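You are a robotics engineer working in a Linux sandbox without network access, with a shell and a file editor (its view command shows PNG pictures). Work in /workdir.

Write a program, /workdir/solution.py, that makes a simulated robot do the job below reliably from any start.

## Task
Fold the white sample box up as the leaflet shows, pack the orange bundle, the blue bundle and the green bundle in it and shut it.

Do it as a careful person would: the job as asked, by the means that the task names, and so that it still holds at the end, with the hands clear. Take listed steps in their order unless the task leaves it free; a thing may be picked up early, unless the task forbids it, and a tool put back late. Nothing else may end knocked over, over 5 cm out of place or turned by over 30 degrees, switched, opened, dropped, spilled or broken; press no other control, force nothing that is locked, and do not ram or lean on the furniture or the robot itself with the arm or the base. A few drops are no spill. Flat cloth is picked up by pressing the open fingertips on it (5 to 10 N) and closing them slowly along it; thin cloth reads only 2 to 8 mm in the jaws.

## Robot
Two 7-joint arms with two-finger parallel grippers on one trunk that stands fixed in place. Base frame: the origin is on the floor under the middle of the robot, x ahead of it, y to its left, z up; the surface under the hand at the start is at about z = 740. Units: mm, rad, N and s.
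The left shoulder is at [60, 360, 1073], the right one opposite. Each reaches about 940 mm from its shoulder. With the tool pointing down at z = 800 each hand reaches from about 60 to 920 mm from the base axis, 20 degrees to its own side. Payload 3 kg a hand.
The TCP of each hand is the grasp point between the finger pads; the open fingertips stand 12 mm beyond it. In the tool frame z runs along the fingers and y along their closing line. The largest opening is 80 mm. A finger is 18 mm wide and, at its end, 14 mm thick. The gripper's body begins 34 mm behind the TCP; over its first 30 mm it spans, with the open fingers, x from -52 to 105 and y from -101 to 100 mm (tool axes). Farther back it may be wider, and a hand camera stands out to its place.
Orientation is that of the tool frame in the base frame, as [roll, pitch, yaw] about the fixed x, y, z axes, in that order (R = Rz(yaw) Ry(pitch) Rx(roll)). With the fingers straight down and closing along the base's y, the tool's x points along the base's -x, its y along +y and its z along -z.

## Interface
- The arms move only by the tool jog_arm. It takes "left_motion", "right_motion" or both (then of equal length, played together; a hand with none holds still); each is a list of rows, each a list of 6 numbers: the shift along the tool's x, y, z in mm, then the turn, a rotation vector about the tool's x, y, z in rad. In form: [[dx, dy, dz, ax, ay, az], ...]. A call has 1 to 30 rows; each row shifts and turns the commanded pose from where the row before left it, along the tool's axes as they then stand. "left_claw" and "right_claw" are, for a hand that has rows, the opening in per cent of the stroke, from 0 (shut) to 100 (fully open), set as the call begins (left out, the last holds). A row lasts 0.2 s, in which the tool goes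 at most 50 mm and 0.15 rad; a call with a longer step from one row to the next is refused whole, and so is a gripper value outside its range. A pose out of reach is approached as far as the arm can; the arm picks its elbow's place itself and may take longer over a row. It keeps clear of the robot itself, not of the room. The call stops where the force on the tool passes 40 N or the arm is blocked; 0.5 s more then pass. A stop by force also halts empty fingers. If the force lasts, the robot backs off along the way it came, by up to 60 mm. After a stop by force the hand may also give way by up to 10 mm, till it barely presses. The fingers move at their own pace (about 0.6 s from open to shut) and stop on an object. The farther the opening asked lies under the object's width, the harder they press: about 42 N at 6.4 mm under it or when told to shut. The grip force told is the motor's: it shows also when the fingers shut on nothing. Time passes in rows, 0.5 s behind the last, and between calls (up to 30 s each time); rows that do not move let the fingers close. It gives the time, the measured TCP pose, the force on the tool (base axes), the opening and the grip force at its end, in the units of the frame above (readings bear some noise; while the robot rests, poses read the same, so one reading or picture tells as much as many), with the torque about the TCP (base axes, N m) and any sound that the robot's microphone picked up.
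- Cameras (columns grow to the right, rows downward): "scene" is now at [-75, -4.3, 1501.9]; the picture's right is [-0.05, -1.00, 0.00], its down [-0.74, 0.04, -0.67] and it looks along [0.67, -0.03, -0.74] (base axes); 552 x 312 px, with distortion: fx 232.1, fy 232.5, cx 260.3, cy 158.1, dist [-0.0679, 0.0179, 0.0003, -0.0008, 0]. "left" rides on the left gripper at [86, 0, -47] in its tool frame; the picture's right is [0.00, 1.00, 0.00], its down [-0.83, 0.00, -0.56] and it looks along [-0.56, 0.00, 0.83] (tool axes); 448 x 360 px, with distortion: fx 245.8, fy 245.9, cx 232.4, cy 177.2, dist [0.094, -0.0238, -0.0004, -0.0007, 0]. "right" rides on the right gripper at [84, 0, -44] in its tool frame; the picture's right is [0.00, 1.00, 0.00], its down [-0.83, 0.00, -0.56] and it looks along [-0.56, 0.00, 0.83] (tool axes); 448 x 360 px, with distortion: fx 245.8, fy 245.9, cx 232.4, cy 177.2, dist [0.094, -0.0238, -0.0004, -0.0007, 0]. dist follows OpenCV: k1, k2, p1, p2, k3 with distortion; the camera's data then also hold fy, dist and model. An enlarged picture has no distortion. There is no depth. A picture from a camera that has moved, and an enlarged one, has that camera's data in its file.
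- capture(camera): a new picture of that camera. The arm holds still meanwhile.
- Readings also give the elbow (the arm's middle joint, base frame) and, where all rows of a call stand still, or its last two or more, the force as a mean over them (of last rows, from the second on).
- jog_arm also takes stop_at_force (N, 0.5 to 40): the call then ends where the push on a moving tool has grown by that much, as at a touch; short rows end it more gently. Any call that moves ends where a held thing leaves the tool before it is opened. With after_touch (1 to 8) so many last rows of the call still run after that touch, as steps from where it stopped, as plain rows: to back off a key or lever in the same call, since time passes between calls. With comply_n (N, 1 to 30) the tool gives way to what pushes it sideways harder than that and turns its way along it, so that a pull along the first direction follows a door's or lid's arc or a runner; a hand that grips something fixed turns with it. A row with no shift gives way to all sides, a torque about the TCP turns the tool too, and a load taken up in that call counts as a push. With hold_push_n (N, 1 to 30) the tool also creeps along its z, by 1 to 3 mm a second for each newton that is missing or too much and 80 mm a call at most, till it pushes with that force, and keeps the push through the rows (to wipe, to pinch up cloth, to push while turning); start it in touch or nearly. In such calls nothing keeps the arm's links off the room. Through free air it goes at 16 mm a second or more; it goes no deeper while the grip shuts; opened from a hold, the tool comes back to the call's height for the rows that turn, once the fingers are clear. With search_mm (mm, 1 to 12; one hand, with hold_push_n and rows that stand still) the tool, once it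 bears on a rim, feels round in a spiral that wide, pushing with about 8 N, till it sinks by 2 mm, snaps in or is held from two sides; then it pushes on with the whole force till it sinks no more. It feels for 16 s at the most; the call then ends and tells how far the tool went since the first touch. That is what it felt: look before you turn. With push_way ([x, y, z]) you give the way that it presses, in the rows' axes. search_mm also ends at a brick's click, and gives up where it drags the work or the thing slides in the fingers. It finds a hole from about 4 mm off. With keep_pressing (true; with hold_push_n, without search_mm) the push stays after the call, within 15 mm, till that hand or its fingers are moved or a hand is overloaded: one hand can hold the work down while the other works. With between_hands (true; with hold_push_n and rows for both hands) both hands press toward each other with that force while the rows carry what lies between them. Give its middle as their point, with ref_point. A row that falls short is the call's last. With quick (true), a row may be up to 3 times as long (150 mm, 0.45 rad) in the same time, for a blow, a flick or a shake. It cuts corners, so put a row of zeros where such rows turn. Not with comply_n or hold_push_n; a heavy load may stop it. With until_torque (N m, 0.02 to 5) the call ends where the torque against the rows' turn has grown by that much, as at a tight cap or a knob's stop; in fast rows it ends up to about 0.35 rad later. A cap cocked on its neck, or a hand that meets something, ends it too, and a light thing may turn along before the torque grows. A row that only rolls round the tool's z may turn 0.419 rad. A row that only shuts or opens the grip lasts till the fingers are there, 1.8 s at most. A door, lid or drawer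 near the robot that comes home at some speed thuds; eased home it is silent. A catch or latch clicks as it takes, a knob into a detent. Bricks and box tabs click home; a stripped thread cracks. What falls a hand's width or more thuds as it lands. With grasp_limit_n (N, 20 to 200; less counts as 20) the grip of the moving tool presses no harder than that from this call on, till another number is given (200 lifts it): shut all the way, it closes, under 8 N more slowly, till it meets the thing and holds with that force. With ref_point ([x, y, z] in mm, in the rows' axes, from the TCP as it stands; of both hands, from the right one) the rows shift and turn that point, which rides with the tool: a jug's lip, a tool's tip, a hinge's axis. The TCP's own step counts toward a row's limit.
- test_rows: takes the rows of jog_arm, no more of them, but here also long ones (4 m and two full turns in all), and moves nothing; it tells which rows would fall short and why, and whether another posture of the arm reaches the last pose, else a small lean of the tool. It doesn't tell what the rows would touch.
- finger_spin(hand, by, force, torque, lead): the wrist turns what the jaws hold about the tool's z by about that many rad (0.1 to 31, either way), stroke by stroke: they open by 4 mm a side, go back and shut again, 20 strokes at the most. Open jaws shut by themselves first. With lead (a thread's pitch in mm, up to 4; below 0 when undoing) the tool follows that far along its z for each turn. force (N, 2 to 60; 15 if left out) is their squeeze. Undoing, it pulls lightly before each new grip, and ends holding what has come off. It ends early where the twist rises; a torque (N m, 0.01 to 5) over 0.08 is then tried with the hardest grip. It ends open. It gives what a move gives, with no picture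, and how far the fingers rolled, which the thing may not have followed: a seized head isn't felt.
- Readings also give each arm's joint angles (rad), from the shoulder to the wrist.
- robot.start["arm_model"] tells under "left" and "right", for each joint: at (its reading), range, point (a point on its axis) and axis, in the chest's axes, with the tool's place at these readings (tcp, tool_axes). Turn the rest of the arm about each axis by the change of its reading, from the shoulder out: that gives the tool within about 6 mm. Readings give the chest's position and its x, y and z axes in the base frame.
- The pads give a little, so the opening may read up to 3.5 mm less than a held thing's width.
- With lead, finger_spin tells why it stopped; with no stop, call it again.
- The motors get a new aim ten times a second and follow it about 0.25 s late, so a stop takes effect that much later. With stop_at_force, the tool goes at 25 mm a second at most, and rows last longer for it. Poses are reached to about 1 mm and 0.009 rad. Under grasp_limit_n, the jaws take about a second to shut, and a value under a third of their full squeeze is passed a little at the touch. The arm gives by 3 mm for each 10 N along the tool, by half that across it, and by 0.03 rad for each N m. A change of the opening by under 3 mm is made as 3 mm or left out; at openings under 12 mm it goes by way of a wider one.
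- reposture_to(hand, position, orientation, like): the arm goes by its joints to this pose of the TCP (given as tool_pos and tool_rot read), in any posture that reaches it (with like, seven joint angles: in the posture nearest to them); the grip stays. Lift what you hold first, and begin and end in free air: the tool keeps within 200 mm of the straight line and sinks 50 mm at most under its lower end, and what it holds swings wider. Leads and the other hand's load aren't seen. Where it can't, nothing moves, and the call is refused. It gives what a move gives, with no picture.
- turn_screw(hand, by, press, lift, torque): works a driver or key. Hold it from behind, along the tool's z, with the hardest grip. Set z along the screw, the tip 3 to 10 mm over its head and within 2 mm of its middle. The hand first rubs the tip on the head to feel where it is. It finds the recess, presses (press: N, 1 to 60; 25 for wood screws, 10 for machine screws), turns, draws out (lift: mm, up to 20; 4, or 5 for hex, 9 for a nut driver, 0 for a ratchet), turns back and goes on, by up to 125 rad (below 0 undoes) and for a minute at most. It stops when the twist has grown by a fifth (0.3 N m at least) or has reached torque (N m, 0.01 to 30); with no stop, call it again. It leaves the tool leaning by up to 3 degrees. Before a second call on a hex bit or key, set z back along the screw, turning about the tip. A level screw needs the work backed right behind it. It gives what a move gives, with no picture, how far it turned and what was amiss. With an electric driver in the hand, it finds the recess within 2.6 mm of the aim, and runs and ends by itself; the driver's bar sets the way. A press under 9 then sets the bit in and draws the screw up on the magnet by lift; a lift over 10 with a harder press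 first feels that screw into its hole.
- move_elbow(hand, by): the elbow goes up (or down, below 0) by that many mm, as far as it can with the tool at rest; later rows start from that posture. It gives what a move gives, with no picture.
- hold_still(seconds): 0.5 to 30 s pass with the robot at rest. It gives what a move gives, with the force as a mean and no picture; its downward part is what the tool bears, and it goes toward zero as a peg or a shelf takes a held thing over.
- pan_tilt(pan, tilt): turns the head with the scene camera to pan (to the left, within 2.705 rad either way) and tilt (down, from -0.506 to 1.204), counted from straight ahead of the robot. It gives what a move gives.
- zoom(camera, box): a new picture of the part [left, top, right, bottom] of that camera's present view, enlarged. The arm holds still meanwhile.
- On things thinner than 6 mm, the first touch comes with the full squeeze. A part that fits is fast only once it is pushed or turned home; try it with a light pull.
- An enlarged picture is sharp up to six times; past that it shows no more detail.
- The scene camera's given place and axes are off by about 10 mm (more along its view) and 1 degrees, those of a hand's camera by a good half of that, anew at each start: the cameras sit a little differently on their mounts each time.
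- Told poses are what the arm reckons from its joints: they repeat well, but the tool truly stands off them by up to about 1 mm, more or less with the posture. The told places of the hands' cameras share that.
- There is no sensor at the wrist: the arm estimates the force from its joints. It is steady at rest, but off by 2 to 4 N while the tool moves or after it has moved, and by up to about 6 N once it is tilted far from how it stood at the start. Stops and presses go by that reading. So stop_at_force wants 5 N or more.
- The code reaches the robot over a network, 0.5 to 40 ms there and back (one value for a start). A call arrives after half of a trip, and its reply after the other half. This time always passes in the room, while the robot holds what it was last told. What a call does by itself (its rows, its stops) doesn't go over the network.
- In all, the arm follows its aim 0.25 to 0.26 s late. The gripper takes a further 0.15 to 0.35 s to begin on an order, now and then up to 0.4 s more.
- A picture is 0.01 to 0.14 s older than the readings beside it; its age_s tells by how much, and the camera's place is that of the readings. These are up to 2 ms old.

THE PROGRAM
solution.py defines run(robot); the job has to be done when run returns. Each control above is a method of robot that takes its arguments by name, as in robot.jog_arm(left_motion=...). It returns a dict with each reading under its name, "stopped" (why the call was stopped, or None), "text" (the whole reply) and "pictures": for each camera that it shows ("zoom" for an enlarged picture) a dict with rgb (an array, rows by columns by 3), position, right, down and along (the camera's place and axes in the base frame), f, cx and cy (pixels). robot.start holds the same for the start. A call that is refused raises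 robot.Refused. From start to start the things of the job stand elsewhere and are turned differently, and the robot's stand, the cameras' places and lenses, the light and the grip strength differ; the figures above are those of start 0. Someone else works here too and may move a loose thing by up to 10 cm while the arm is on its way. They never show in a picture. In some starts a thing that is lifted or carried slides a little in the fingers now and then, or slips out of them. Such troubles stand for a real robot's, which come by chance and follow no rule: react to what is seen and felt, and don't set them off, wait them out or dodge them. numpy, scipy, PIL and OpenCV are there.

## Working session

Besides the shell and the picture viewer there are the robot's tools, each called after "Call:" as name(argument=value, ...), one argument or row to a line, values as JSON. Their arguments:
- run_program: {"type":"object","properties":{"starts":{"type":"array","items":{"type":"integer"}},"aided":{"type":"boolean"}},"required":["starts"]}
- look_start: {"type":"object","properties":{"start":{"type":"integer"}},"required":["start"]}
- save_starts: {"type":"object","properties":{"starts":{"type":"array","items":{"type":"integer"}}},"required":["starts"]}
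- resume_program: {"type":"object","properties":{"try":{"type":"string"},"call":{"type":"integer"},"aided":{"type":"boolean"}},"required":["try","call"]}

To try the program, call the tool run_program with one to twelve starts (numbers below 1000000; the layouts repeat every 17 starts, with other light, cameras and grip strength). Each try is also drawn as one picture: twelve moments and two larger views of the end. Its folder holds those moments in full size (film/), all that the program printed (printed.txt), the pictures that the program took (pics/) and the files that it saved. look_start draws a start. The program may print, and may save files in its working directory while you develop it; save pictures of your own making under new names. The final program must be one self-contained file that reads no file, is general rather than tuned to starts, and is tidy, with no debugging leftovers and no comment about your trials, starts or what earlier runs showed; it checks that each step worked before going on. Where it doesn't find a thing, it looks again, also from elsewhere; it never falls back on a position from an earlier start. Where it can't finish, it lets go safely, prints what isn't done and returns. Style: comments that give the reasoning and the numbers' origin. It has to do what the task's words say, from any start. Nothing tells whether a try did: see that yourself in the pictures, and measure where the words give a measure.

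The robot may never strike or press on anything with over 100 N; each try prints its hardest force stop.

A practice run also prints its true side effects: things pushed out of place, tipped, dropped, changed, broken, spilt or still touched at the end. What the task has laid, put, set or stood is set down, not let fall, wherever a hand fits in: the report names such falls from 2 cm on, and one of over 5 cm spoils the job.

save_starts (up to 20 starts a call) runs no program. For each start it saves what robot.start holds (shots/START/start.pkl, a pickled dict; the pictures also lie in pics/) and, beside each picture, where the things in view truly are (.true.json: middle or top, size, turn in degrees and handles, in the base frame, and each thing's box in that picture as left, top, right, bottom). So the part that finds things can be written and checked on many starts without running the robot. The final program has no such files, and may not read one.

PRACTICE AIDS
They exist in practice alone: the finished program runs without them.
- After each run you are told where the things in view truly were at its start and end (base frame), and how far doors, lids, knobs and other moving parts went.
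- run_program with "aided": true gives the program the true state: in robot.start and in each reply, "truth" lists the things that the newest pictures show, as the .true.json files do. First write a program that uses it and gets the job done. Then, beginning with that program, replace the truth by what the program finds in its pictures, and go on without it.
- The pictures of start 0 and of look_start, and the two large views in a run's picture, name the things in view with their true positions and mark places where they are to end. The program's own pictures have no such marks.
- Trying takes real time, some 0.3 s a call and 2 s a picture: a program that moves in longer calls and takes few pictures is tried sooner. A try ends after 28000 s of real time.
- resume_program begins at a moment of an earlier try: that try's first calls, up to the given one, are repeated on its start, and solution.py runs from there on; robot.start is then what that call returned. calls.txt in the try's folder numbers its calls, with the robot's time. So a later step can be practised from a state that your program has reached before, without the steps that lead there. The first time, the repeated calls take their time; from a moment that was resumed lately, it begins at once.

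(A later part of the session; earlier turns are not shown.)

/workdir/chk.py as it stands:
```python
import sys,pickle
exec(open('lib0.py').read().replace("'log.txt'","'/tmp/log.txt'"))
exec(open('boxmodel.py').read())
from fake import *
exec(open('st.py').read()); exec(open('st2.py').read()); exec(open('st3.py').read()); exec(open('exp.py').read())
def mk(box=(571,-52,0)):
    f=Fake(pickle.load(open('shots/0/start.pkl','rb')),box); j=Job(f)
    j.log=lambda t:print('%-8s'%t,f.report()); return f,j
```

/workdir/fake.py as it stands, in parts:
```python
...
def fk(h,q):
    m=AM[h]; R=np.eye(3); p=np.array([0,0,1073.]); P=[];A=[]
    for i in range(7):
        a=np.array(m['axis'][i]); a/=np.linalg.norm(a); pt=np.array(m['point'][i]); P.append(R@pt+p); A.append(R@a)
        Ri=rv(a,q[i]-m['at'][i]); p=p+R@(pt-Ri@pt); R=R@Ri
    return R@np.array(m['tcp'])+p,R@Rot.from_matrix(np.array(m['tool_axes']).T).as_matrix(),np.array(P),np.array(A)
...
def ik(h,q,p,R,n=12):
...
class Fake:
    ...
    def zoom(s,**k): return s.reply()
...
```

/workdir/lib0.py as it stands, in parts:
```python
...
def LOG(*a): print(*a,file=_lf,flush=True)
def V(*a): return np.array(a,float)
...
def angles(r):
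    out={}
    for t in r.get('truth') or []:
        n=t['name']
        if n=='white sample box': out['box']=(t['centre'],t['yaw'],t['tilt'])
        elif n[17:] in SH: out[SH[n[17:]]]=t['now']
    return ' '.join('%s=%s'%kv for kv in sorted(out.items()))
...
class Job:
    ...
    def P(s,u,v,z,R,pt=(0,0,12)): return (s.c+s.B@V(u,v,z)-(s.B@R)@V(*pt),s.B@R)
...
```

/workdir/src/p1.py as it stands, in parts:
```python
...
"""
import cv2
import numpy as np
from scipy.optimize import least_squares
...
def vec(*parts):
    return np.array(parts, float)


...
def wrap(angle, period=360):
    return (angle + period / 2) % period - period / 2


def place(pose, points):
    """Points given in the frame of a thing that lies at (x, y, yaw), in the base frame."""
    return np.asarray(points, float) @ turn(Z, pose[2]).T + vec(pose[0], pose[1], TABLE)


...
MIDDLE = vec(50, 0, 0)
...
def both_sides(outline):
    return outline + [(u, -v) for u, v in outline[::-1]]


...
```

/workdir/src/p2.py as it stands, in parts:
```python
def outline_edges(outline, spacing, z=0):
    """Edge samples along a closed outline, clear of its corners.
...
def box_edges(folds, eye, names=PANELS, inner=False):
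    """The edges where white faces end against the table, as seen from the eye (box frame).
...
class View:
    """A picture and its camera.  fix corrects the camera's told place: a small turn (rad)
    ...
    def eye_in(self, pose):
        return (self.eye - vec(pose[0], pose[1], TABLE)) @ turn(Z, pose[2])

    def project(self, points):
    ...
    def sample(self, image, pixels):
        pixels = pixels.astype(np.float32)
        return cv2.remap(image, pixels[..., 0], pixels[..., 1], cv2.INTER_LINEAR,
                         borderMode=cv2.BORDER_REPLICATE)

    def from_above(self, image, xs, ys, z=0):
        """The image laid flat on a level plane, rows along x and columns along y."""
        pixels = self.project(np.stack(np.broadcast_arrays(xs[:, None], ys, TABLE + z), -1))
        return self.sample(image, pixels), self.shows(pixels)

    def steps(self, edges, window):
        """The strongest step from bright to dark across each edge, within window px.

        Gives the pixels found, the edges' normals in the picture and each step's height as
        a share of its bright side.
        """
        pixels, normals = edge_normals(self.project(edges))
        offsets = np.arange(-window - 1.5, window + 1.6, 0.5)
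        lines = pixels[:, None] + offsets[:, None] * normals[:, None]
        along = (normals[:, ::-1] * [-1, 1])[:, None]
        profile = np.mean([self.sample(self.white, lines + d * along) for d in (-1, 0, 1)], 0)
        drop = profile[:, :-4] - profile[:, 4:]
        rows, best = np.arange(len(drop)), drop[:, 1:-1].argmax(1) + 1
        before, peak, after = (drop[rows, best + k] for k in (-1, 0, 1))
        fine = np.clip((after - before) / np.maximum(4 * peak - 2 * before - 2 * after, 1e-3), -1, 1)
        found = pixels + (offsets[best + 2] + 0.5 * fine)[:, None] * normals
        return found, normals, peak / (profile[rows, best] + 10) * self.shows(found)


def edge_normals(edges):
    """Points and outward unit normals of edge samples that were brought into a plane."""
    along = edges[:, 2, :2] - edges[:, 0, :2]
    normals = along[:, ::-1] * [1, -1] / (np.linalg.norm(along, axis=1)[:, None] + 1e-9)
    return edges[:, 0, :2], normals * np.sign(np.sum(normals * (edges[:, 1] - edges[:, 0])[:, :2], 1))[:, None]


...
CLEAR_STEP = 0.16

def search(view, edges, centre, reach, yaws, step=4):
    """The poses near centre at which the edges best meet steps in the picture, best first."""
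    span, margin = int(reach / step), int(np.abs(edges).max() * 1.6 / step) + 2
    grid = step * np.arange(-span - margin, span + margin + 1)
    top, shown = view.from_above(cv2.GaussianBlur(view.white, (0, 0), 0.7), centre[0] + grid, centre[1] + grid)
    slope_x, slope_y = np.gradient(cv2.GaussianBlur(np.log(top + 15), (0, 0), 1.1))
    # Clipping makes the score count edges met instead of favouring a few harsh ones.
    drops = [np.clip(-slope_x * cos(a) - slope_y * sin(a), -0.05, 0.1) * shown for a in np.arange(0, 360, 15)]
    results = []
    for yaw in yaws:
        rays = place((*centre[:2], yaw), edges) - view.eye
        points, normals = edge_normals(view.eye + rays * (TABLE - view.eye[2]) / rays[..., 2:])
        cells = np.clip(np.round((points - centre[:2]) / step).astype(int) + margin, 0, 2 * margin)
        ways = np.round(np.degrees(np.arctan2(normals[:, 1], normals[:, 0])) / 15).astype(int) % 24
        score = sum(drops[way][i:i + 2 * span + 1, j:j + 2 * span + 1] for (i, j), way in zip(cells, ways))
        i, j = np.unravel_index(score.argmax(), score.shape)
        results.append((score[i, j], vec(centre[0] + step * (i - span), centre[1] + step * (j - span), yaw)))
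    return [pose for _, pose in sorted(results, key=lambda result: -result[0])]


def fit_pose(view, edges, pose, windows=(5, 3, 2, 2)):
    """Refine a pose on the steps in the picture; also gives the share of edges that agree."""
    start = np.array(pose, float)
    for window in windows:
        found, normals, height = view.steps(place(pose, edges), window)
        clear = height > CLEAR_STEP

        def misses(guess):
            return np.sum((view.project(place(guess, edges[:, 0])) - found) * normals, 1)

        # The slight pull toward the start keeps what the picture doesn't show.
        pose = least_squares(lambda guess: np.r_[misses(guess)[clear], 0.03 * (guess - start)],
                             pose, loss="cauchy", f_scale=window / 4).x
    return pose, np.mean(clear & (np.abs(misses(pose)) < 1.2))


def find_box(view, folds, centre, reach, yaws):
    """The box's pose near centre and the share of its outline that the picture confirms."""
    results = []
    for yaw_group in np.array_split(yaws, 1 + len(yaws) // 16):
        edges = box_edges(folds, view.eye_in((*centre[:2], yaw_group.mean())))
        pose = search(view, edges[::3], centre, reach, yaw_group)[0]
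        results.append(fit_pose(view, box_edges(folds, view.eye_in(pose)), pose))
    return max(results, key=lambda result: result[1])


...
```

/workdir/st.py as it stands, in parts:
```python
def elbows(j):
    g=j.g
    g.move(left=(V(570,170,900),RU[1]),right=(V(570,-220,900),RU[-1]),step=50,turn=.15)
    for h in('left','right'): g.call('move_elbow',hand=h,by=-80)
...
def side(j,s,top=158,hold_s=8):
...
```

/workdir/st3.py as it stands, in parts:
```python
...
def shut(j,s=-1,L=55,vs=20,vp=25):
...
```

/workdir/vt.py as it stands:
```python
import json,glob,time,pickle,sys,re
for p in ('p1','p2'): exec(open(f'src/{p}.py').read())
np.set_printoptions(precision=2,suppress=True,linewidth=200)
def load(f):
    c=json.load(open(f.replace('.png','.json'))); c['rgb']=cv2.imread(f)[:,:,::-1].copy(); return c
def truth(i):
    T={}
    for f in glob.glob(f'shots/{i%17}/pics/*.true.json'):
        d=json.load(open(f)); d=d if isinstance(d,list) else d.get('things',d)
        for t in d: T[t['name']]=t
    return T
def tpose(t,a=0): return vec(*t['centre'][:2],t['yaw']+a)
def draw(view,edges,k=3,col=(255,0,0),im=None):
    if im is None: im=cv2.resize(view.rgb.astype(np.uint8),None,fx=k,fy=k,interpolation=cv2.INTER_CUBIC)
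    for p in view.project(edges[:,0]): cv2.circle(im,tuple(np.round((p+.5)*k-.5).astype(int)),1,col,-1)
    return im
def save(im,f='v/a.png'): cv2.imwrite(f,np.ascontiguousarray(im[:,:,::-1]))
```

View /workdir/v/a.png

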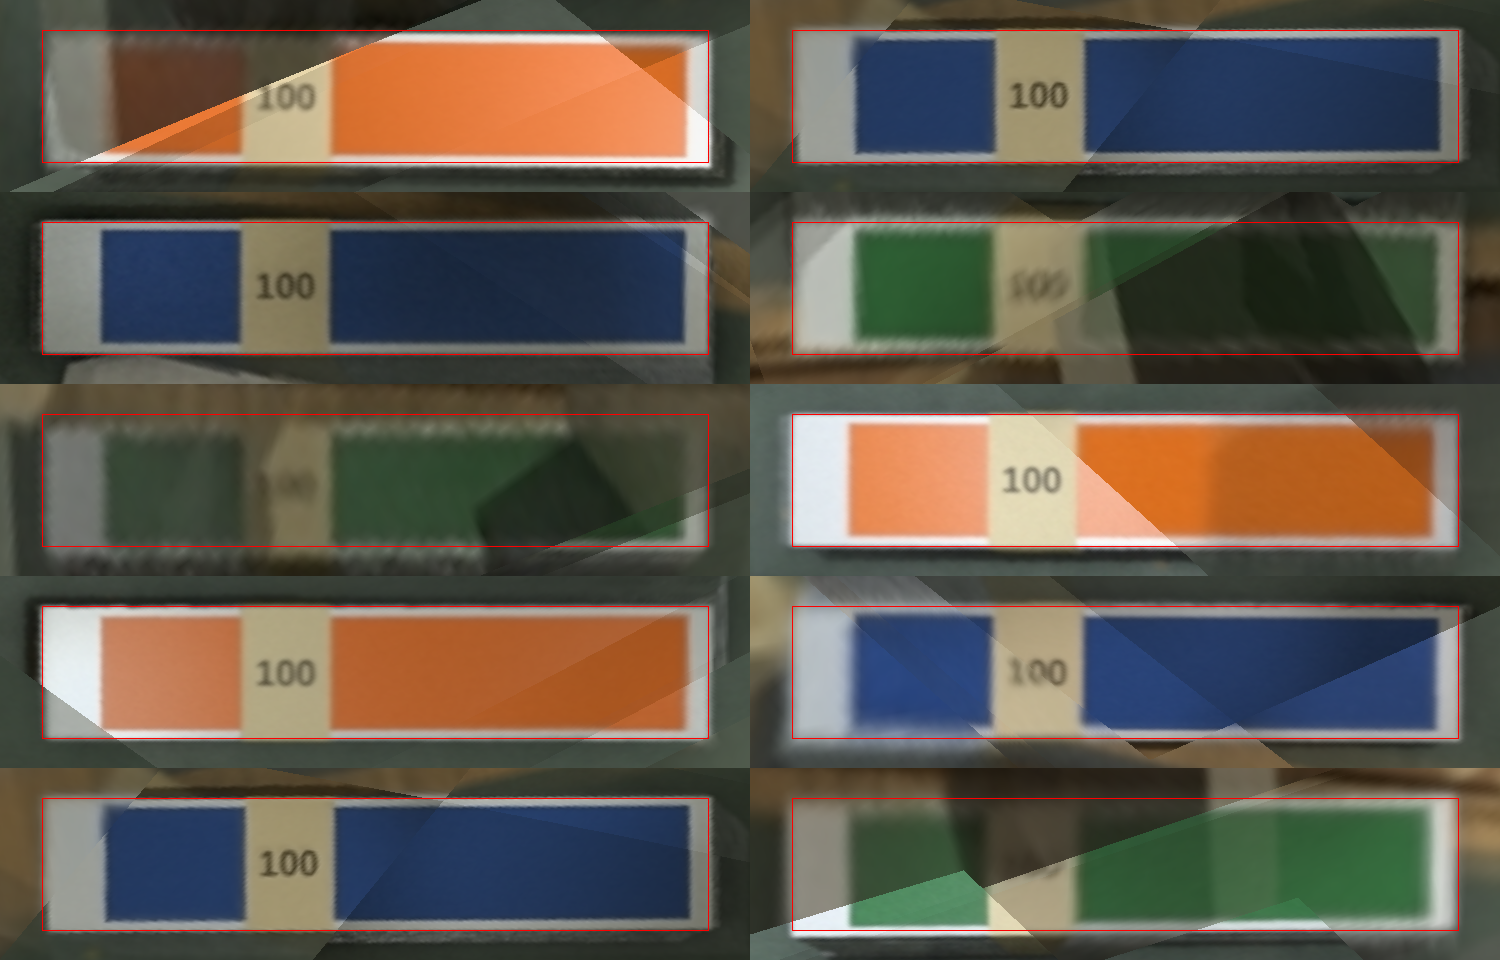

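View /workdir/v/b.png

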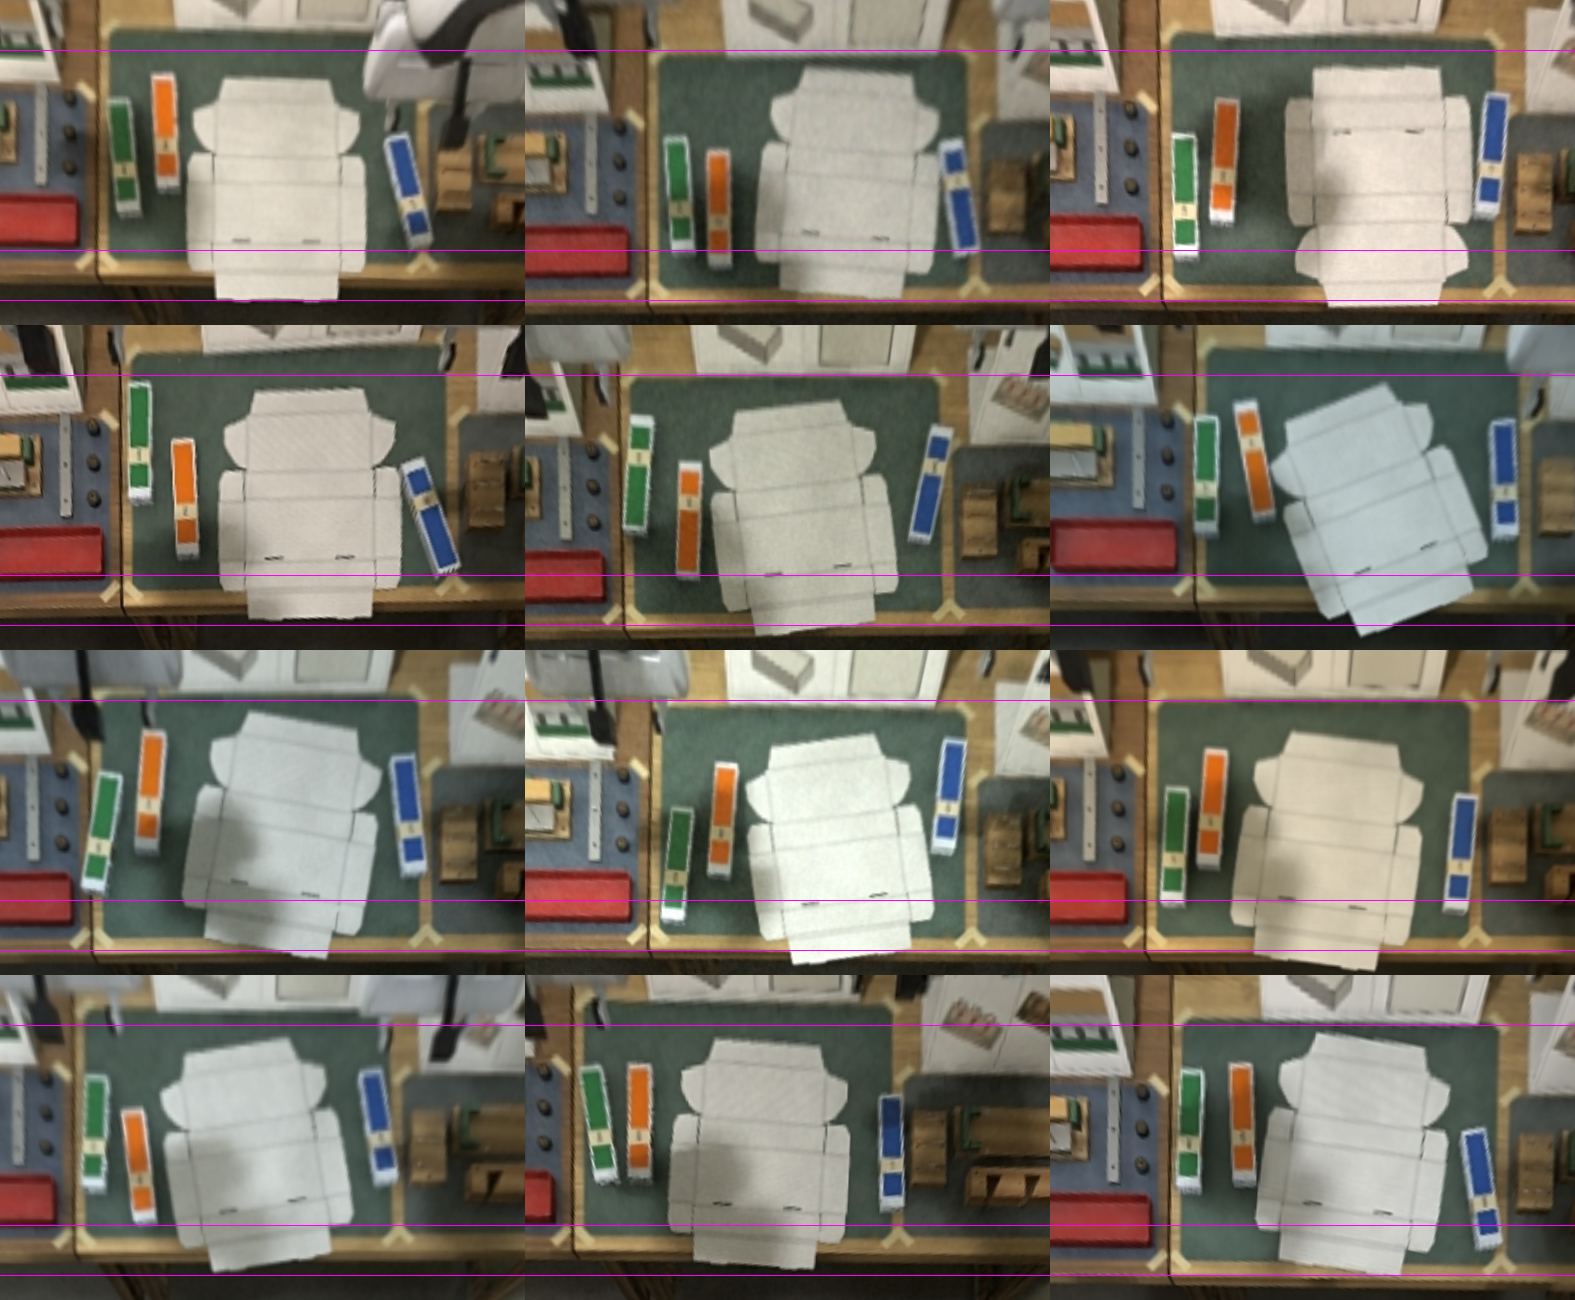

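```bash
cd /workdir
python3 - <<'E'
s=open('src/p2.py').read()
s=s.replace('''def search(view, edges, centre, reach, yaws, step=4):
    """The poses near centre at which the edges best meet steps in the picture, best first."""
    span, margin = int(reach / step), int(np.abs(edges).max() * 1.6 / step) + 2
    grid = step * np.arange(-span - margin, span + margin + 1)
    top, shown = view.from_above(cv2.GaussianBlur(view.white, (0, 0), 0.7), centre[0] + grid, centre[1] + grid)
''','''def search(view, image, edges, centre, reach, yaws, step=4):
    """The poses near centre at which the edges best meet drops in the image, best first."""
    span, margin = int(reach / step), int(np.abs(edges).max() * 2 / step) + 2
    grid = step * np.arange(-span - margin, span + margin + 1)
    top, shown = view.from_above(cv2.GaussianBlur(image, (0, 0), 0.7), centre[0] + grid, centre[1] + grid)
''').replace("search(view, edges[::3]","search(view, view.white, edges[::3]")
s=s.replace("def steps(self, edges, window):","def steps(self, edges, window, image=None):").replace("self.sample(self.white, lines + d * along)","self.sample(image, lines + d * along)").replace("        pixels, normals = edge_normals(self.project(edges))\n","        image = self.white if image is None else image\n        pixels, normals = edge_normals(self.project(edges))\n")
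s=s.replace("def fit_pose(view, edges, pose, windows=(5, 3, 2, 2)):","def fit_pose(view, edges, pose, windows=(5, 3, 2, 2), image=None):").replace("view.steps(place(pose, edges), window)\n        clear = height > CLEAR_STEP\n\n","view.steps(place(pose, edges), window, image)\n        clear = height > CLEAR_STEP\n\n")
s+='''

def fold_angle(view, pose, folds, name, angles):
    """The angle of one panel, by trying each, and how clearly its edges show there (0 to 1)."""
    scores = []
    for angle in angles:
        edges = box_edges({**folds, name: angle}, view.eye_in(pose), [name], inner=True)
        scores.append(view.contrast(place(pose, edges)).sum() / (len(edges) + 4) if len(edges) else 0)
    best = np.argmax(scores)
    return angles[best], scores[best]


def rectangle(u0, u1, half_width):
    return both_sides([(u0, half_width), (u1, half_width)])


def inward(edges):
    """The same edges for a shape that is darker than what lies round it."""
    return np.stack([edges[:, 0], 2 * edges[:, 0] - edges[:, 1], edges[:, 2]], 1)


# The top of a bundle, measured on rectified pictures: white, with two coloured fields that
# the paper band parts.
FIELDS = np.concatenate([outline_edges(rectangle(*ends, 18.8), 4, BUNDLE[2])
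                         for ends in ((-91, -44.5), (-14.5, 103.5))])
BUNDLE_RIM = outline_edges(rectangle(-111, 111, 22), 4, BUNDLE[2])


def colourfulness(view, colour, white):
    """An image that is bright where the picture has a bundle's colour; white is the card's."""
    red, green, blue = cv2.split(cv2.GaussianBlur(view.rgb, (0, 0), 0.6) * np.float32(white.mean() / white) + 8)
    ratio = {"orange": np.minimum(red / green, green / blue),
             "blue": blue / np.maximum(red, green),
             "green": green / np.maximum(red, blue)}[colour]
    return 100 * np.clip(ratio, 1, 2) ** 2


def find_bundle(view, colour, white, centre, reach, yaws, height=0):
    """A bundle's pose with its underside at that height, and the share of edges that agree."""
    image = colourfulness(view, colour, white)
    fields, rim = FIELDS + height * Z, BUNDLE_RIM + height * Z
    results = []
    for pose in search(view, image, fields[::2], centre, reach, yaws, 3)[:4]:
        pose, coloured = fit_pose(view, fields, pose, (4, 2), image)
        pose, bordered = fit_pose(view, np.concatenate([inward(fields), rim]), pose, (2, 1.5))
        results.append((pose, coloured * bordered))
    pose, share = max(results, key=lambda result: result[1])
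    return pose, np.sqrt(share)


# The work mat, measured like the rest; the table's front edge lies 30 mm before it.
MAT, MAT_MARGIN = vec(230, 320), 30


def find_mat(view, centre):
    """The mat's pose and the share of its rim that shows; the wood round it is far redder."""
    edges = inward(outline_edges(rectangle(-MAT[0], MAT[0], MAT[1]), 10))
    red = np.ascontiguousarray(view.rgb[..., 0])
    return fit_pose(view, edges, search(view, red, edges, centre, 250, np.arange(-20.0, 21, 1))[0], image=red)
'''
s=s.replace('''

def edge_normals(edges):''','''
    def contrast(self, edges):
        """How clearly the picture darkens right at each edge, from 0 to 1."""
        pixels, normals = edge_normals(self.project(edges))
        inside, outside = self.sample(self.white, np.stack([pixels - normals, pixels + normals]))
        return np.clip((inside - outside) / (inside + 10) / 0.35, -0.3, 1)


def edge_normals(edges):''')
open('src/p2.py','w').write(s)
E
cat > t2.py <<'E'
exec(open('vt.py').read())
for i in range(17):
    v=View(load(f'shots/{i}/pics/000_scene.png')); p,a=find_box(v,{},vec(620,0),400,np.arange(0,360,3.)); T=truth(i); d=(p-tpose(T['white sample box'],90)); d[2]=0
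    white=np.median(v.sample(v.rgb,v.project(place(p,[[(u,w,3) for u in range(-100,200,20) for w in range(-100,101,20)]])))[0],0)
    t=time.time(); m,a=find_mat(v,place(p,MIDDLE)); out='%2d mat %s %.2f'%(i,(m-d).round(),a)
    for n in('orange','blue','green'):
        q,a=find_bundle(v,n,white,m,440,np.arange(0,360,4.)); e=q-d-tpose(T[n+' bundle']); e[2]=wrap(e[2]); out+=' | %s %.2f'%(e.round(),a)
    print(out,'%.1fs'%(time.time()-t))
for i in (1,13,17):
    p,fix,shots=pickle.load(open(f'/tmp/cal{i}.pkl','rb')); T=truth(i); v=shots[0][1]
    white=np.median(v.sample(v.rgb,v.project(place(p,[[(u,w,3) for u in range(-100,200,20) for w in range(-100,101,20)]])))[0],0)
    for f in sorted(glob.glob(f'runs/039_start{i}/pics/*zoom.png'))[1:]:
        v=View(load(f),fix['scene']); m,a=find_mat(v,place(p,MIDDLE)); out='%2d mat %s %.2f'%(i,m.round(),a)
        for n in('orange','blue','green'):
            q,a=find_bundle(v,n,white,m,440,np.arange(0,360,4.)); e=q-tpose(T[n+' bundle']); e[2]=wrap(e[2]); out+=' | %s %.2f'%(e.round(1),a)
        folds={('side',1):88,('ear',1,1):-30,('ear',1,-1):-30}; t=time.time()
        q,a=find_box(v,folds,p,120,p[2]+np.arange(-30,31,3.)); print(out,'\n    box',q,'%.2f'%a,end=' ')
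        for n,A in((('side',1),np.arange(0,130,1.)),(('ear',1,1),np.arange(-60,130,1.5)),(('ear',1,-1),np.arange(-60,130,1.5))):
            folds[n],sc=fold_angle(v,q,folds,n,A); print(n,folds[n],'%.2f'%sc,end=' ')
        print('%.1fs'%(time.time()-t))
E
python3 t2.py
```

```text
 0 mat [ 709. -175.   -1.] 0.44 | [ 2. -5. -2.] 0.69 | [-6.  7. -0.] 0.57 | [ 4. -3. -1.] 0.64 1.0s
 1 mat [656. -85.   0.] 0.67 | [-2.  2.  1.] 0.62 | [ 1. -2.  1.] 0.62 | [-3.  1.  1.] 0.61 1.0s
 2 mat [701. -69.   0.] 0.47 | [13. 16.  2.] 0.84 | [ 7. -2. -1.] 0.76 | [10. 19.  1.] 0.79 1.0s
 3 mat [723. -77.   2.] 0.50 | [-4. -0.  0.] 0.91 | [ 7. -5.  0.] 0.90 | [-5. -0. -1.] 0.75 0.9s
 4 mat [660.  -7.   2.] 0.56 | [-2.  1.  1.] 0.70 | [-1.  3.  2.] 0.69 | [-1.  0. -1.] 0.68 1.0s
 5 mat [ 724. -115.   -1.] 0.47 | [ 7.  5. -0.] 0.66 | [-1. -3. -0.] 0.69 | [ 5.  0. -1.] 0.67 1.0s
 6 mat [684. -18.   0.] 0.49 | [ 6. 13.  1.] 0.60 | [ 6. -4.  0.] 0.67 | [ 4. 13.  1.] 0.67 0.9s
 7 mat [658. -63.  -1.] 0.80 | [ 1. -3.  0.] 0.65 | [-9.  8.  0.] 0.57 | [ 3. -4.  0.] 0.68 1.1s
 8 mat [673. -33.  -0.] 0.50 | [2. 4. 0.] 0.64 | [-1. -2.  1.] 0.67 | [ 2.  1. -1.] 0.65 1.0s
 9 mat [704.  10.   0.] 0.57 | [-2. -1.  1.] 0.64 | [-1.  3.  0.] 0.58 | [-3. -4. -3.] 0.64 1.0s
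10 mat [717.  64.  -0.] 0.48 | [ 2. -0.  1.] 0.78 | [-4.  1. -1.] 0.65 | [ 3. -2.  2.] 0.69 1.0s
11 mat [678. -79.  -1.] 0.55 | [ 7.  3. -0.] 0.76 | [-4. -5. -2.] 0.83 | [8. 1. 0.] 0.86 1.0s
12 mat [706.  93.   0.] 0.71 | [-2. -4.  0.] 0.61 | [-4. -0.  1.] 0.58 | [-2. -2. -2.] 0.63 1.0s
13 mat [706.  87.   0.] 0.72 | [-5. -2.  1.] 0.72 | [ 1.  2. -0.] 0.64 | [-3. -4.  1.] 0.71 1.0s
14 mat [658. -55.   0.] 0.40 | [ 1.  2. -0.] 0.88 | [-3. -1.  1.] 0.78 | [ 1.  1. -1.] 0.80 1.0s
15 mat [655. -95.  -1.] 0.63 | [-2. -5. -1.] 0.65 | [-5. 10.  3.] 0.58 | [-2. -9. -1.] 0.62 1.0s
16 mat [708.  37.   0.] 0.71 | [-1. -5. -1.] 0.54 | [-4.  0.  1.] 0.60 | [ 1. -1.  1.] 0.61 1.0s
 1 mat [663. -85.   0.] 0.50 | [-0.  -1.  -0.4] 0.81 | [ 0.6 -3.8 -1.8] 0.71 | [-0.4 -1.7  0.4] 0.71 
    box [ 582.68 -150.56   -4.16] 0.80 ('side', 1) 76.0 0.49 ('ear', 1, 1) 1.5 0.31 ('ear', 1, -1) 0.0 0.68 0.3s
 1 mat [663. -86.   0.] 0.50 | [ 0.  -1.2 -0.4] 0.83 | [ 0.6 -4.  -1.8] 0.71 | [-0.3 -1.9  0.4] 0.71 
    box [ 583.49 -150.68   -4.17] 0.80 ('side', 1) 76.0 0.51 ('ear', 1, 1) 1.5 0.34 ('ear', 1, -1) 0.0 0.69 0.3s
13 mat [706.  90.   1.] 0.31 | [-3.3  0.9  0.4] 1.00 | [ 4.2 -0.4  1.2] 1.00 | [-3.8 -1.   0.4] 0.98 
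    box [608.85  35.57  -4.66] 0.90 ('side', 1) 90.0 0.75 ('ear', 1, 1) -30.0 0.76 ('ear', 1, -1) -30.0 0.76 0.3s
13 mat [706.  90.   1.] 0.31 | [-3.2  1.   0.4] 1.00 | [ 4.3 -0.3  1.2] 1.00 | [-3.7 -0.9  0.4] 0.99 
    box [609.99  36.1   -4.56] 0.81 ('side', 1) 85.0 0.72 ('ear', 1, 1) -30.0 0.72 ('ear', 1, -1) 81.0 0.80 0.3s
17 mat [705. -11.   0.] 0.28 | [-1.2 -0.6 -0.3] 0.97 | [ 0.4 -0.2 -0.3] 0.96 | [-1.5 -0.9  0.5] 0.85 
    box [571.3  -52.71   0.22] 0.85 ('side', 1) 85.0 0.10 ('ear', 1, 1) -33.0 0.35 ('ear', 1, -1) -33.0 0.25 0.3s
17 mat [705. -11.   0.] 0.29 | [-1.  -0.4 -0.3] 0.96 | [ 0.6 -0.1 -0.3] 0.96 | [-1.2 -0.8  0.5] 0.86 
    box [571.73 -52.43   0.26] 0.82 ('side', 1) 86.0 0.73 ('ear', 1, 1) -36.0 0.70 ('ear', 1, -1) 36.0 0.78 0.3s
```

```bash
cd /workdir; python3 - <<'E'
s=open('src/p2.py').read()
a=s.index('def find_mat'); s=s[:a]+'''def find_mat(view, white, centre):
    """The mat's pose and the share of its rim that shows; the wood round it is far redder."""
    red, green, _ = balanced(view, white)
    image = 100 * np.clip(green / red, 0.7, 1.25) ** 2
    edges = outline_edges(rectangle(-MAT[0], MAT[0], MAT[1]), 10)
    pose = search(view, image, edges, centre, 250, np.arange(-20.0, 21))[0]
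    return fit_pose(view, edges, pose, (8, 5, 4), image)
'''
s=s.replace('''def colourfulness(view, colour, white):
    """An image that is bright where the picture has a bundle's colour; white is the card's."""
    red, green, blue = cv2.split(cv2.GaussianBlur(view.rgb, (0, 0), 0.6) * np.float32(white.mean() / white) + 8)
''','''def balanced(view, white):
    """The picture's three colours without the camera's cast; white is the card's colour."""
    return cv2.split(cv2.GaussianBlur(view.rgb, (0, 0), 0.7) * np.float32(white.mean() / white) + 8)


def colourfulness(view, colour, white):
    """An image that is bright where the picture has a bundle's colour."""
    red, green, blue = balanced(view, white)
''')
a=s.index('def fold_angle'); b=s.index('def rectangle')
s=s[:a]+'''def fit_folds(view, pose, folds, *choices):
    """Measure fold angles by trying them; a choice is (names, angles to try for all of them).

    Gives the folds that fit best and how clearly those panels' edges show there (0 to 1).
    """
    names = [name for group, _ in choices for name in group]
    results = []
    for angles in itertools.product(*(angles for _, angles in choices)):
        tried = {**folds, **{name: angle for (group, _), angle in zip(choices, angles) for name in group}}
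        edges = box_edges(tried, view.eye_in(pose), names, inner=True)
        clearness = view.contrast(place(pose, edges)).sum() / (len(edges) + 4) if len(edges) else 0
        results.append((tried, clearness))
    return max(results, key=lambda result: result[1])


'''+s[b:]
open('src/p2.py','w').write(s)
s=open('src/p1.py').read().replace("import cv2\n","import itertools\n\nimport cv2\n"); open('src/p1.py','w').write(s)
E
cat > t2.py <<'E'
exec(open('vt.py').read())
W=lambda v,p:np.median(v.sample(v.rgb,v.project(place(p,[[(u,w,3) for u in range(-100,200,20) for w in range(-100,101,20)]])))[0],0)
for i in range(17):
    v=View(load(f'shots/{i}/pics/000_scene.png')); p,a=find_box(v,{},vec(620,0),400,np.arange(0,360,3.)); T=truth(i); d=(p-tpose(T['white sample box'],90)); d[2]=0
    m,a=find_mat(v,W(v,p),place(p,MIDDLE)); print('%2d mat %s %.2f'%(i,(m-d).round(),a),[(n[:5],t['centre'][:2]) for n,t in T.items() if n in('wire staple','black thumb nut')])
for i in (1,4,17):
    p,fix,shots=pickle.load(open(f'/tmp/cal{i}.pkl','rb'))
    v=View(load(f'runs/039_start{i}/pics/000_scene.png'),fix['scene']); m,a=find_mat(v,W(v,p),place(p,MIDDLE)); print(m,a)
    for c,v in shots:
        red,green,_=balanced(v,W(v,p)); im=100*np.clip(green/red,.7,1.25)**2
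        e=outline_edges(rectangle(-230,230,320),10); E=place(m,e); f,n,h=v.steps(E,8,im); P=v.project(E); d=np.sum((f-P[:,0])*n,1)/np.sum((P[:,1]-P[:,0])*n,1); N=np.round(e[:,1]-e[:,0])
        print('  ',c,[round(np.median(d[k]),1) if k.sum()>8 else None for w in((-1,0),(1,0),(0,1),(0,-1)) for k in[(h>.16)&(N[:,0]==w[0])&(N[:,1]==w[1])]],end='')
    v=shots[0][1]; print('\n',np.c_[np.arange(-275,-225,3.),v.sample(v.rgb,v.project(place(m,[[(u,w,0) for w in range(150,200,5)] for u in np.arange(-275,-225,3.)]))).mean(1)[:,0]].T.round())
E
python3 t2.py 2>&1 | sed 's/np.float64//g'
```

```text
 0 mat [708. -40.  -0.] 0.40 [('black', [790.0, 358.0]), ('wire ', [645.0, -405.0])]
 1 mat [659. -88.   0.] 0.49 [('wire ', [640.0, -455.0]), ('black', [600.0, 308.0])]
 2 mat [663. -65.  -0.] 0.45 [('wire ', [640.0, -455.0]), ('black', [740.0, 308.0])]
 3 mat [713. -78.   2.] 0.53 [('wire ', [690.0, -455.0])]
 4 mat [659. -10.   0.] 0.57 [('wire ', [550.0, -405.0]), ('black', [670.0, 358.0])]
 5 mat [ 714. -110.   -0.] 0.66 [('black', [720.0, 258.0])]
 6 mat [667. -14.   1.] 0.34 [('black', [670.0, 358.0]), ('wire ', [550.0, -405.0])]
 7 mat [651. -94.  -1.] 0.46 [('black', [740.0, 308.0]), ('wire ', [550.0, -455.0])]
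 8 mat [660. -35.  -0.] 0.59 [('wire ', [640.0, -405.0]), ('black', [670.0, 358.0])]
 9 mat [698.  12.  -2.] 0.43 [('wire ', [690.0, -355.0])]
10 mat [709.  61.  -1.] 0.58 [('wire ', [600.0, -305.0])]
11 mat [661. -75.  -1.] 0.47 [('black', [740.0, 308.0]), ('wire ', [640.0, -455.0])]
12 mat [702.  92.   1.] 0.40 [('wire ', [600.0, -305.0]), ('black', [650.0, 458.0])]
13 mat [708.  91.   0.] 0.58 [('wire ', [690.0, -305.0])]
14 mat [659. -82.  -0.] 0.61 [('black', [670.0, 308.0])]
15 mat [658. -93.  -1.] 0.40 [('wire ', [640.0, -455.0])]
16 mat [709.  39.  -0.] 0.38 [('wire ', [600.0, -355.0])]
[662.22 -87.91   0.01] 0.5
   scene [(5.1), (-3.7), (0.8), (-12.5)]   left [(4.2), (-3.2), None, (-17.9)]   left [(5.4), (-2.9), None, (-19.4)]   left [(5.3), (-2.1), (-0.1), (-6.7)]   right [(3.5), (-4.3), (-2.0), None]   right [(5.0), (-3.1), (-1.4), None]   right [(5.6), (-1.7), (1.0), (-6.4)]
 [[-275. -272. -269. -266. -263. -260. -257. -254. -251. -248. -245. -242. -239. -236. -233. -230. -227.]
 [  71.   67.   71.  141.  156.  172.  175.  172.  166.  162.  160.  156.  153.  107.   78.   80.   79.]]
[660.07 -12.6   -0.12] 0.5954545454545455
   scene [(3.9), None, None, (1.4)]   left [(2.5), None, None, (-0.1)]   left [(3.9), (2.6), None, (0.3)]   left [(3.9), (1.9), (-3.6), (1.8)]   right [(3.8), (3.2), (-23.8), None]   right [(4.4), (2.3), (-1.8), None]   right [(4.8), (0.2), (-4.5), (2.3)]
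 [[-275. -272. -269. -266. -263. -260. -257. -254. -251. -248. -245. -242. -239. -236. -233. -230. -227.]
 [  78.   73.   71.  108.  146.  164.  171.  171.  169.  160.  155.  152.  149.  126.   77.   74.   73.]]
[710.81 -36.81   0.24] 0.5272727272727272
   scene [(4.3), None, (0.6), None]   left [(4.6), None, None, (-20.7)]   left [(4.9), (1.4), None, (-24.7)]   left [(5.4), (-2.8), (10.6), None]   right [(2.9), None, (4.0), None]   right [(3.6), (0.7), (4.3), None]   right [(5.0), (-1.3), (9.2), (-11.0)]
 [[-275. -272. -269. -266. -263. -260. -257. -254. -251. -248. -245. -242. -239. -236. -233. -230. -227.]
 [  83.   79.   76.  148.  181.  202.  203.  209.  208.  203.  198.  197.  202.  177.  137.  137.  137.]]
```

```bash
cd /workdir; python3 - <<'E'
s=open('src/p2.py').read()
a=s.index('# The work mat'); s=s[:a]+'''# The work mat is this deep, and the table's front edge lies this far before it.
MAT_DEPTH, MAT_MARGIN = 460, 32


def find_mat(view, white, centre):
    """The pose of the middle of the mat's front edge and its half width, or None.

    The mat is what lies round centre as far as the first strips of bare wood.
    """
    red, green, blue = balanced(view, white)
    wood = np.float32((red > 1.1 * green) & (red < 1.6 * green) & (red > 1.4 * blue))
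    outward = np.arange(100.0, 480, 2)

    def onset(pose, way, across):
        """Going out along way, how much wood begins at each distance."""
        points = outward[:, None, None] * way + across[:, None] * np.cross(Z, way)
        share = view.sample(wood, view.project(place(pose, points))).mean(1)
        return np.r_[0, 0, share[4:] - share[:-4], 0, 0]

    fronts = {yaw: onset((*centre[:2], yaw), -X, np.arange(-300.0, 300, 5)) for yaw in np.arange(-15, 15.1, 0.5)}
    yaw = max(fronts, key=lambda yaw: fronts[yaw].max())
    front = place((*centre[:2], yaw), -outward[fronts[yaw].argmax()] * X)
    middle = (*place((*front[:2], yaw), MAT_DEPTH / 2 * X)[:2], yaw)
    sides = [onset(middle, way, np.arange(-200.0, 200, 5)) > 0.2 for way in (Y, -Y)]
    if fronts[yaw].max() < 0.2 or not all(side.any() for side in sides):
        return None
    left, right = (outward[side.argmax()] + 2 for side in sides)
    return vec(*place((*front[:2], yaw), (left - right) / 2 * Y)[:2], yaw), (left + right) / 2
'''
open('src/p2.py','w').write(s)
E
cat > t2.py <<'E'
exec(open('vt.py').read())
W=lambda v,p:np.median(v.sample(v.rgb,v.project(place(p,[[(u,w,3) for u in range(-100,200,20) for w in range(-100,101,20)]])))[0],0)
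for i in range(17):
    v=View(load(f'shots/{i}/pics/000_scene.png')); p,a=find_box(v,{},vec(620,0),400,np.arange(0,360,3.)); T=truth(i); d=(p-tpose(T['white sample box'],90)); d[2]=0
    r=find_mat(v,W(v,p),place(p,MIDDLE)); print(i,r and ((r[0]-d).round(1),r[1]),[(n[:5],t['centre'][:2]) for n,t in T.items() if n in('wire staple','black thumb nut')][:1], T['blue bundle']['centre'][:2],T['green bundle']['centre'][:2])
E
python3 t2.py 2>&1 | sed 's/np.float64//g'
```

```text
0 (array([472.3, -89.5,  -1. ]), (242.0)) [('black', [790.0, 358.0])] [612.0, -315.0] [671.0, 251.0]
1 (array([ 423.9, -149.8,    0.5]), (239.0)) [('wire ', [640.0, -455.0])] [593.0, -362.0] [601.0, 189.0]
2 (array([ 424.3, -128.4,   -0.5]), (260.0)) [('wire ', [640.0, -455.0])] [666.0, -374.0] [581.0, 208.0]
3 (array([ 471.5, -144.4,    1. ]), (251.0)) [('wire ', [690.0, -455.0])] [599.0, -349.0] [756.0, 216.0]
4 (array([424.9, -91.4,   0.5]), (242.0)) [('wire ', [550.0, -405.0])] [670.0, -310.0] [691.0, 268.0]
5 (array([ 472.9, -121.5,   -0.5]), (315.0)) [('black', [720.0, 258.0])] [679.0, -400.0] [680.0, 182.0]
6 (array([421.9, -21.1,   0.5]), (320.0)) [('black', [670.0, 358.0])] [650.0, -309.0] [617.0, 281.0]
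7 (array([ 424.4, -145.8,   -0.5]), (233.0)) [('black', [740.0, 308.0])] [706.0, -346.0] [559.0, 197.0]
8 (array([423.6, -26.6,   0. ]), (313.0)) [('wire ', [640.0, -405.0])] [583.0, -313.0] [594.0, 245.0]
9 (array([473.1,  24.6,   0.5]), (308.0)) [('wire ', [690.0, -355.0])] [688.0, -257.0] [676.0, 309.0]
10 (array([472.7,  10.2,  -0.5]), (243.0)) [('wire ', [600.0, -305.0])] [639.0, -231.0] [686.0, 350.0]
11 (array([ 419.8, -144.3,   -1. ]), (244.0)) [('black', [740.0, 308.0])] [565.0, -353.0] [667.0, 214.0]
12 (array([473.9,  13.4,   0. ]), (245.0)) [('wire ', [600.0, -305.0])] [630.0, -202.0] [700.0, 357.0]
13 (array([472.8,  16.5,   0. ]), (250.0)) [('wire ', [690.0, -305.0])] [622.0, -199.0] [679.0, 354.0]
14 (array([ 421.7, -136.4,    0. ]), (252.0)) [('black', [670.0, 308.0])] [591.0, -361.0] [574.0, 207.0]
15 (array([423.2, -75.1,  -0.5]), (309.0)) [('wire ', [640.0, -455.0])] [582.0, -363.0] [611.0, 210.0]
16 (array([473.9, -27.7,   0.5]), (257.0)) [('wire ', [600.0, -355.0])] [695.0, -241.0] [599.0, 324.0]
```

```bash
cd /workdir; python3 - <<'E'
s=open('src/p2.py').read()
s=s.replace("wood = np.float32((red > 1.1 * green) & (red < 1.6 * green) & (red > 1.4 * blue))","orange = cv2.dilate(np.uint8(red > 1.55 * green), np.ones((5, 5), np.uint8))\n    wood = np.float32((red > 1.1 * green) & (red > 1.4 * blue) & (orange == 0))")
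open('src/p2.py','w').write(s)
E
python3 t2.py 2>&1 | sed 's/np.float64//g' | cut -c1-50; cat > /tmp/a.py <<'E'
import sys; sys.path.insert(0,'/workdir')
exec(open('chk.py').read()); LOG=lambda *a:0
f,j=mk((571,-52,0)); elbows(j); print(f.q, [fk(h,f.q[h])[2][3] for h in f.q])
for y in (420,):
  q=f.q['left']
  for t in np.linspace(0,1,30): q,e=ik('left',q,V(570,170,900)*(1-t)+t*V(500,y,1000),RU[1])
  print(q.round(2).tolist(),e,fk('left',q)[2][3])
E
python3 /tmp/a.py
```

```text
0 (array([473.5, -22.5,  -1. ]), (309.0)) [('black
1 (array([423.2, -77.8,   0.5]), (311.0)) [('wire 
2 (array([424.9, -64.4,  -0.5]), (324.0)) [('wire 
3 (array([470.3, -79.4,   1. ]), (316.0)) [('wire 
4 (array([424.4, -24.4,   0.5]), (309.0)) [('wire 
5 (array([ 472.9, -121.5,   -0.5]), (315.0)) [('bl
6 (array([421.9, -21.1,   0.5]), (320.0)) [('black
7 (array([425. , -72.8,  -0.5]), (306.0)) [('black
8 (array([423.6, -26.6,   0. ]), (313.0)) [('wire 
9 (array([473.1,  24.6,   0.5]), (308.0)) [('wire 
10 (array([473.3,  77.2,  -0.5]), (310.0)) [('wire
11 (array([421.1, -71.3,  -1. ]), (317.0)) [('blac
12 (array([473.9,  78.4,   0. ]), (310.0)) [('wire
13 (array([472.8,  73.5,   0. ]), (307.0)) [('wire
14 (array([421.7, -74.4,   0. ]), (314.0)) [('blac
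15 (array([423.2, -75.1,  -0.5]), (309.0)) [('wire
16 (array([473.4,  33.3,   0.5]), (318.0)) [('wire
{'left': array([-0.9,  0.8,  1.3,  2.2, -1. ,  1. , -0.6]), 'right': array([-1. ,  0.8,  1.3,  2.2, -1. ,  1. , -0.7])} [array([ 274.2,  495.4, 1279.1]), array([ 251.3, -518.7, 1284.9])]
[-1.88, 0.88, 1.85, 2.44, -0.91, 1.22, -1.04] 0.1205925261812141 [  66.1  601.6 1292.7]
```

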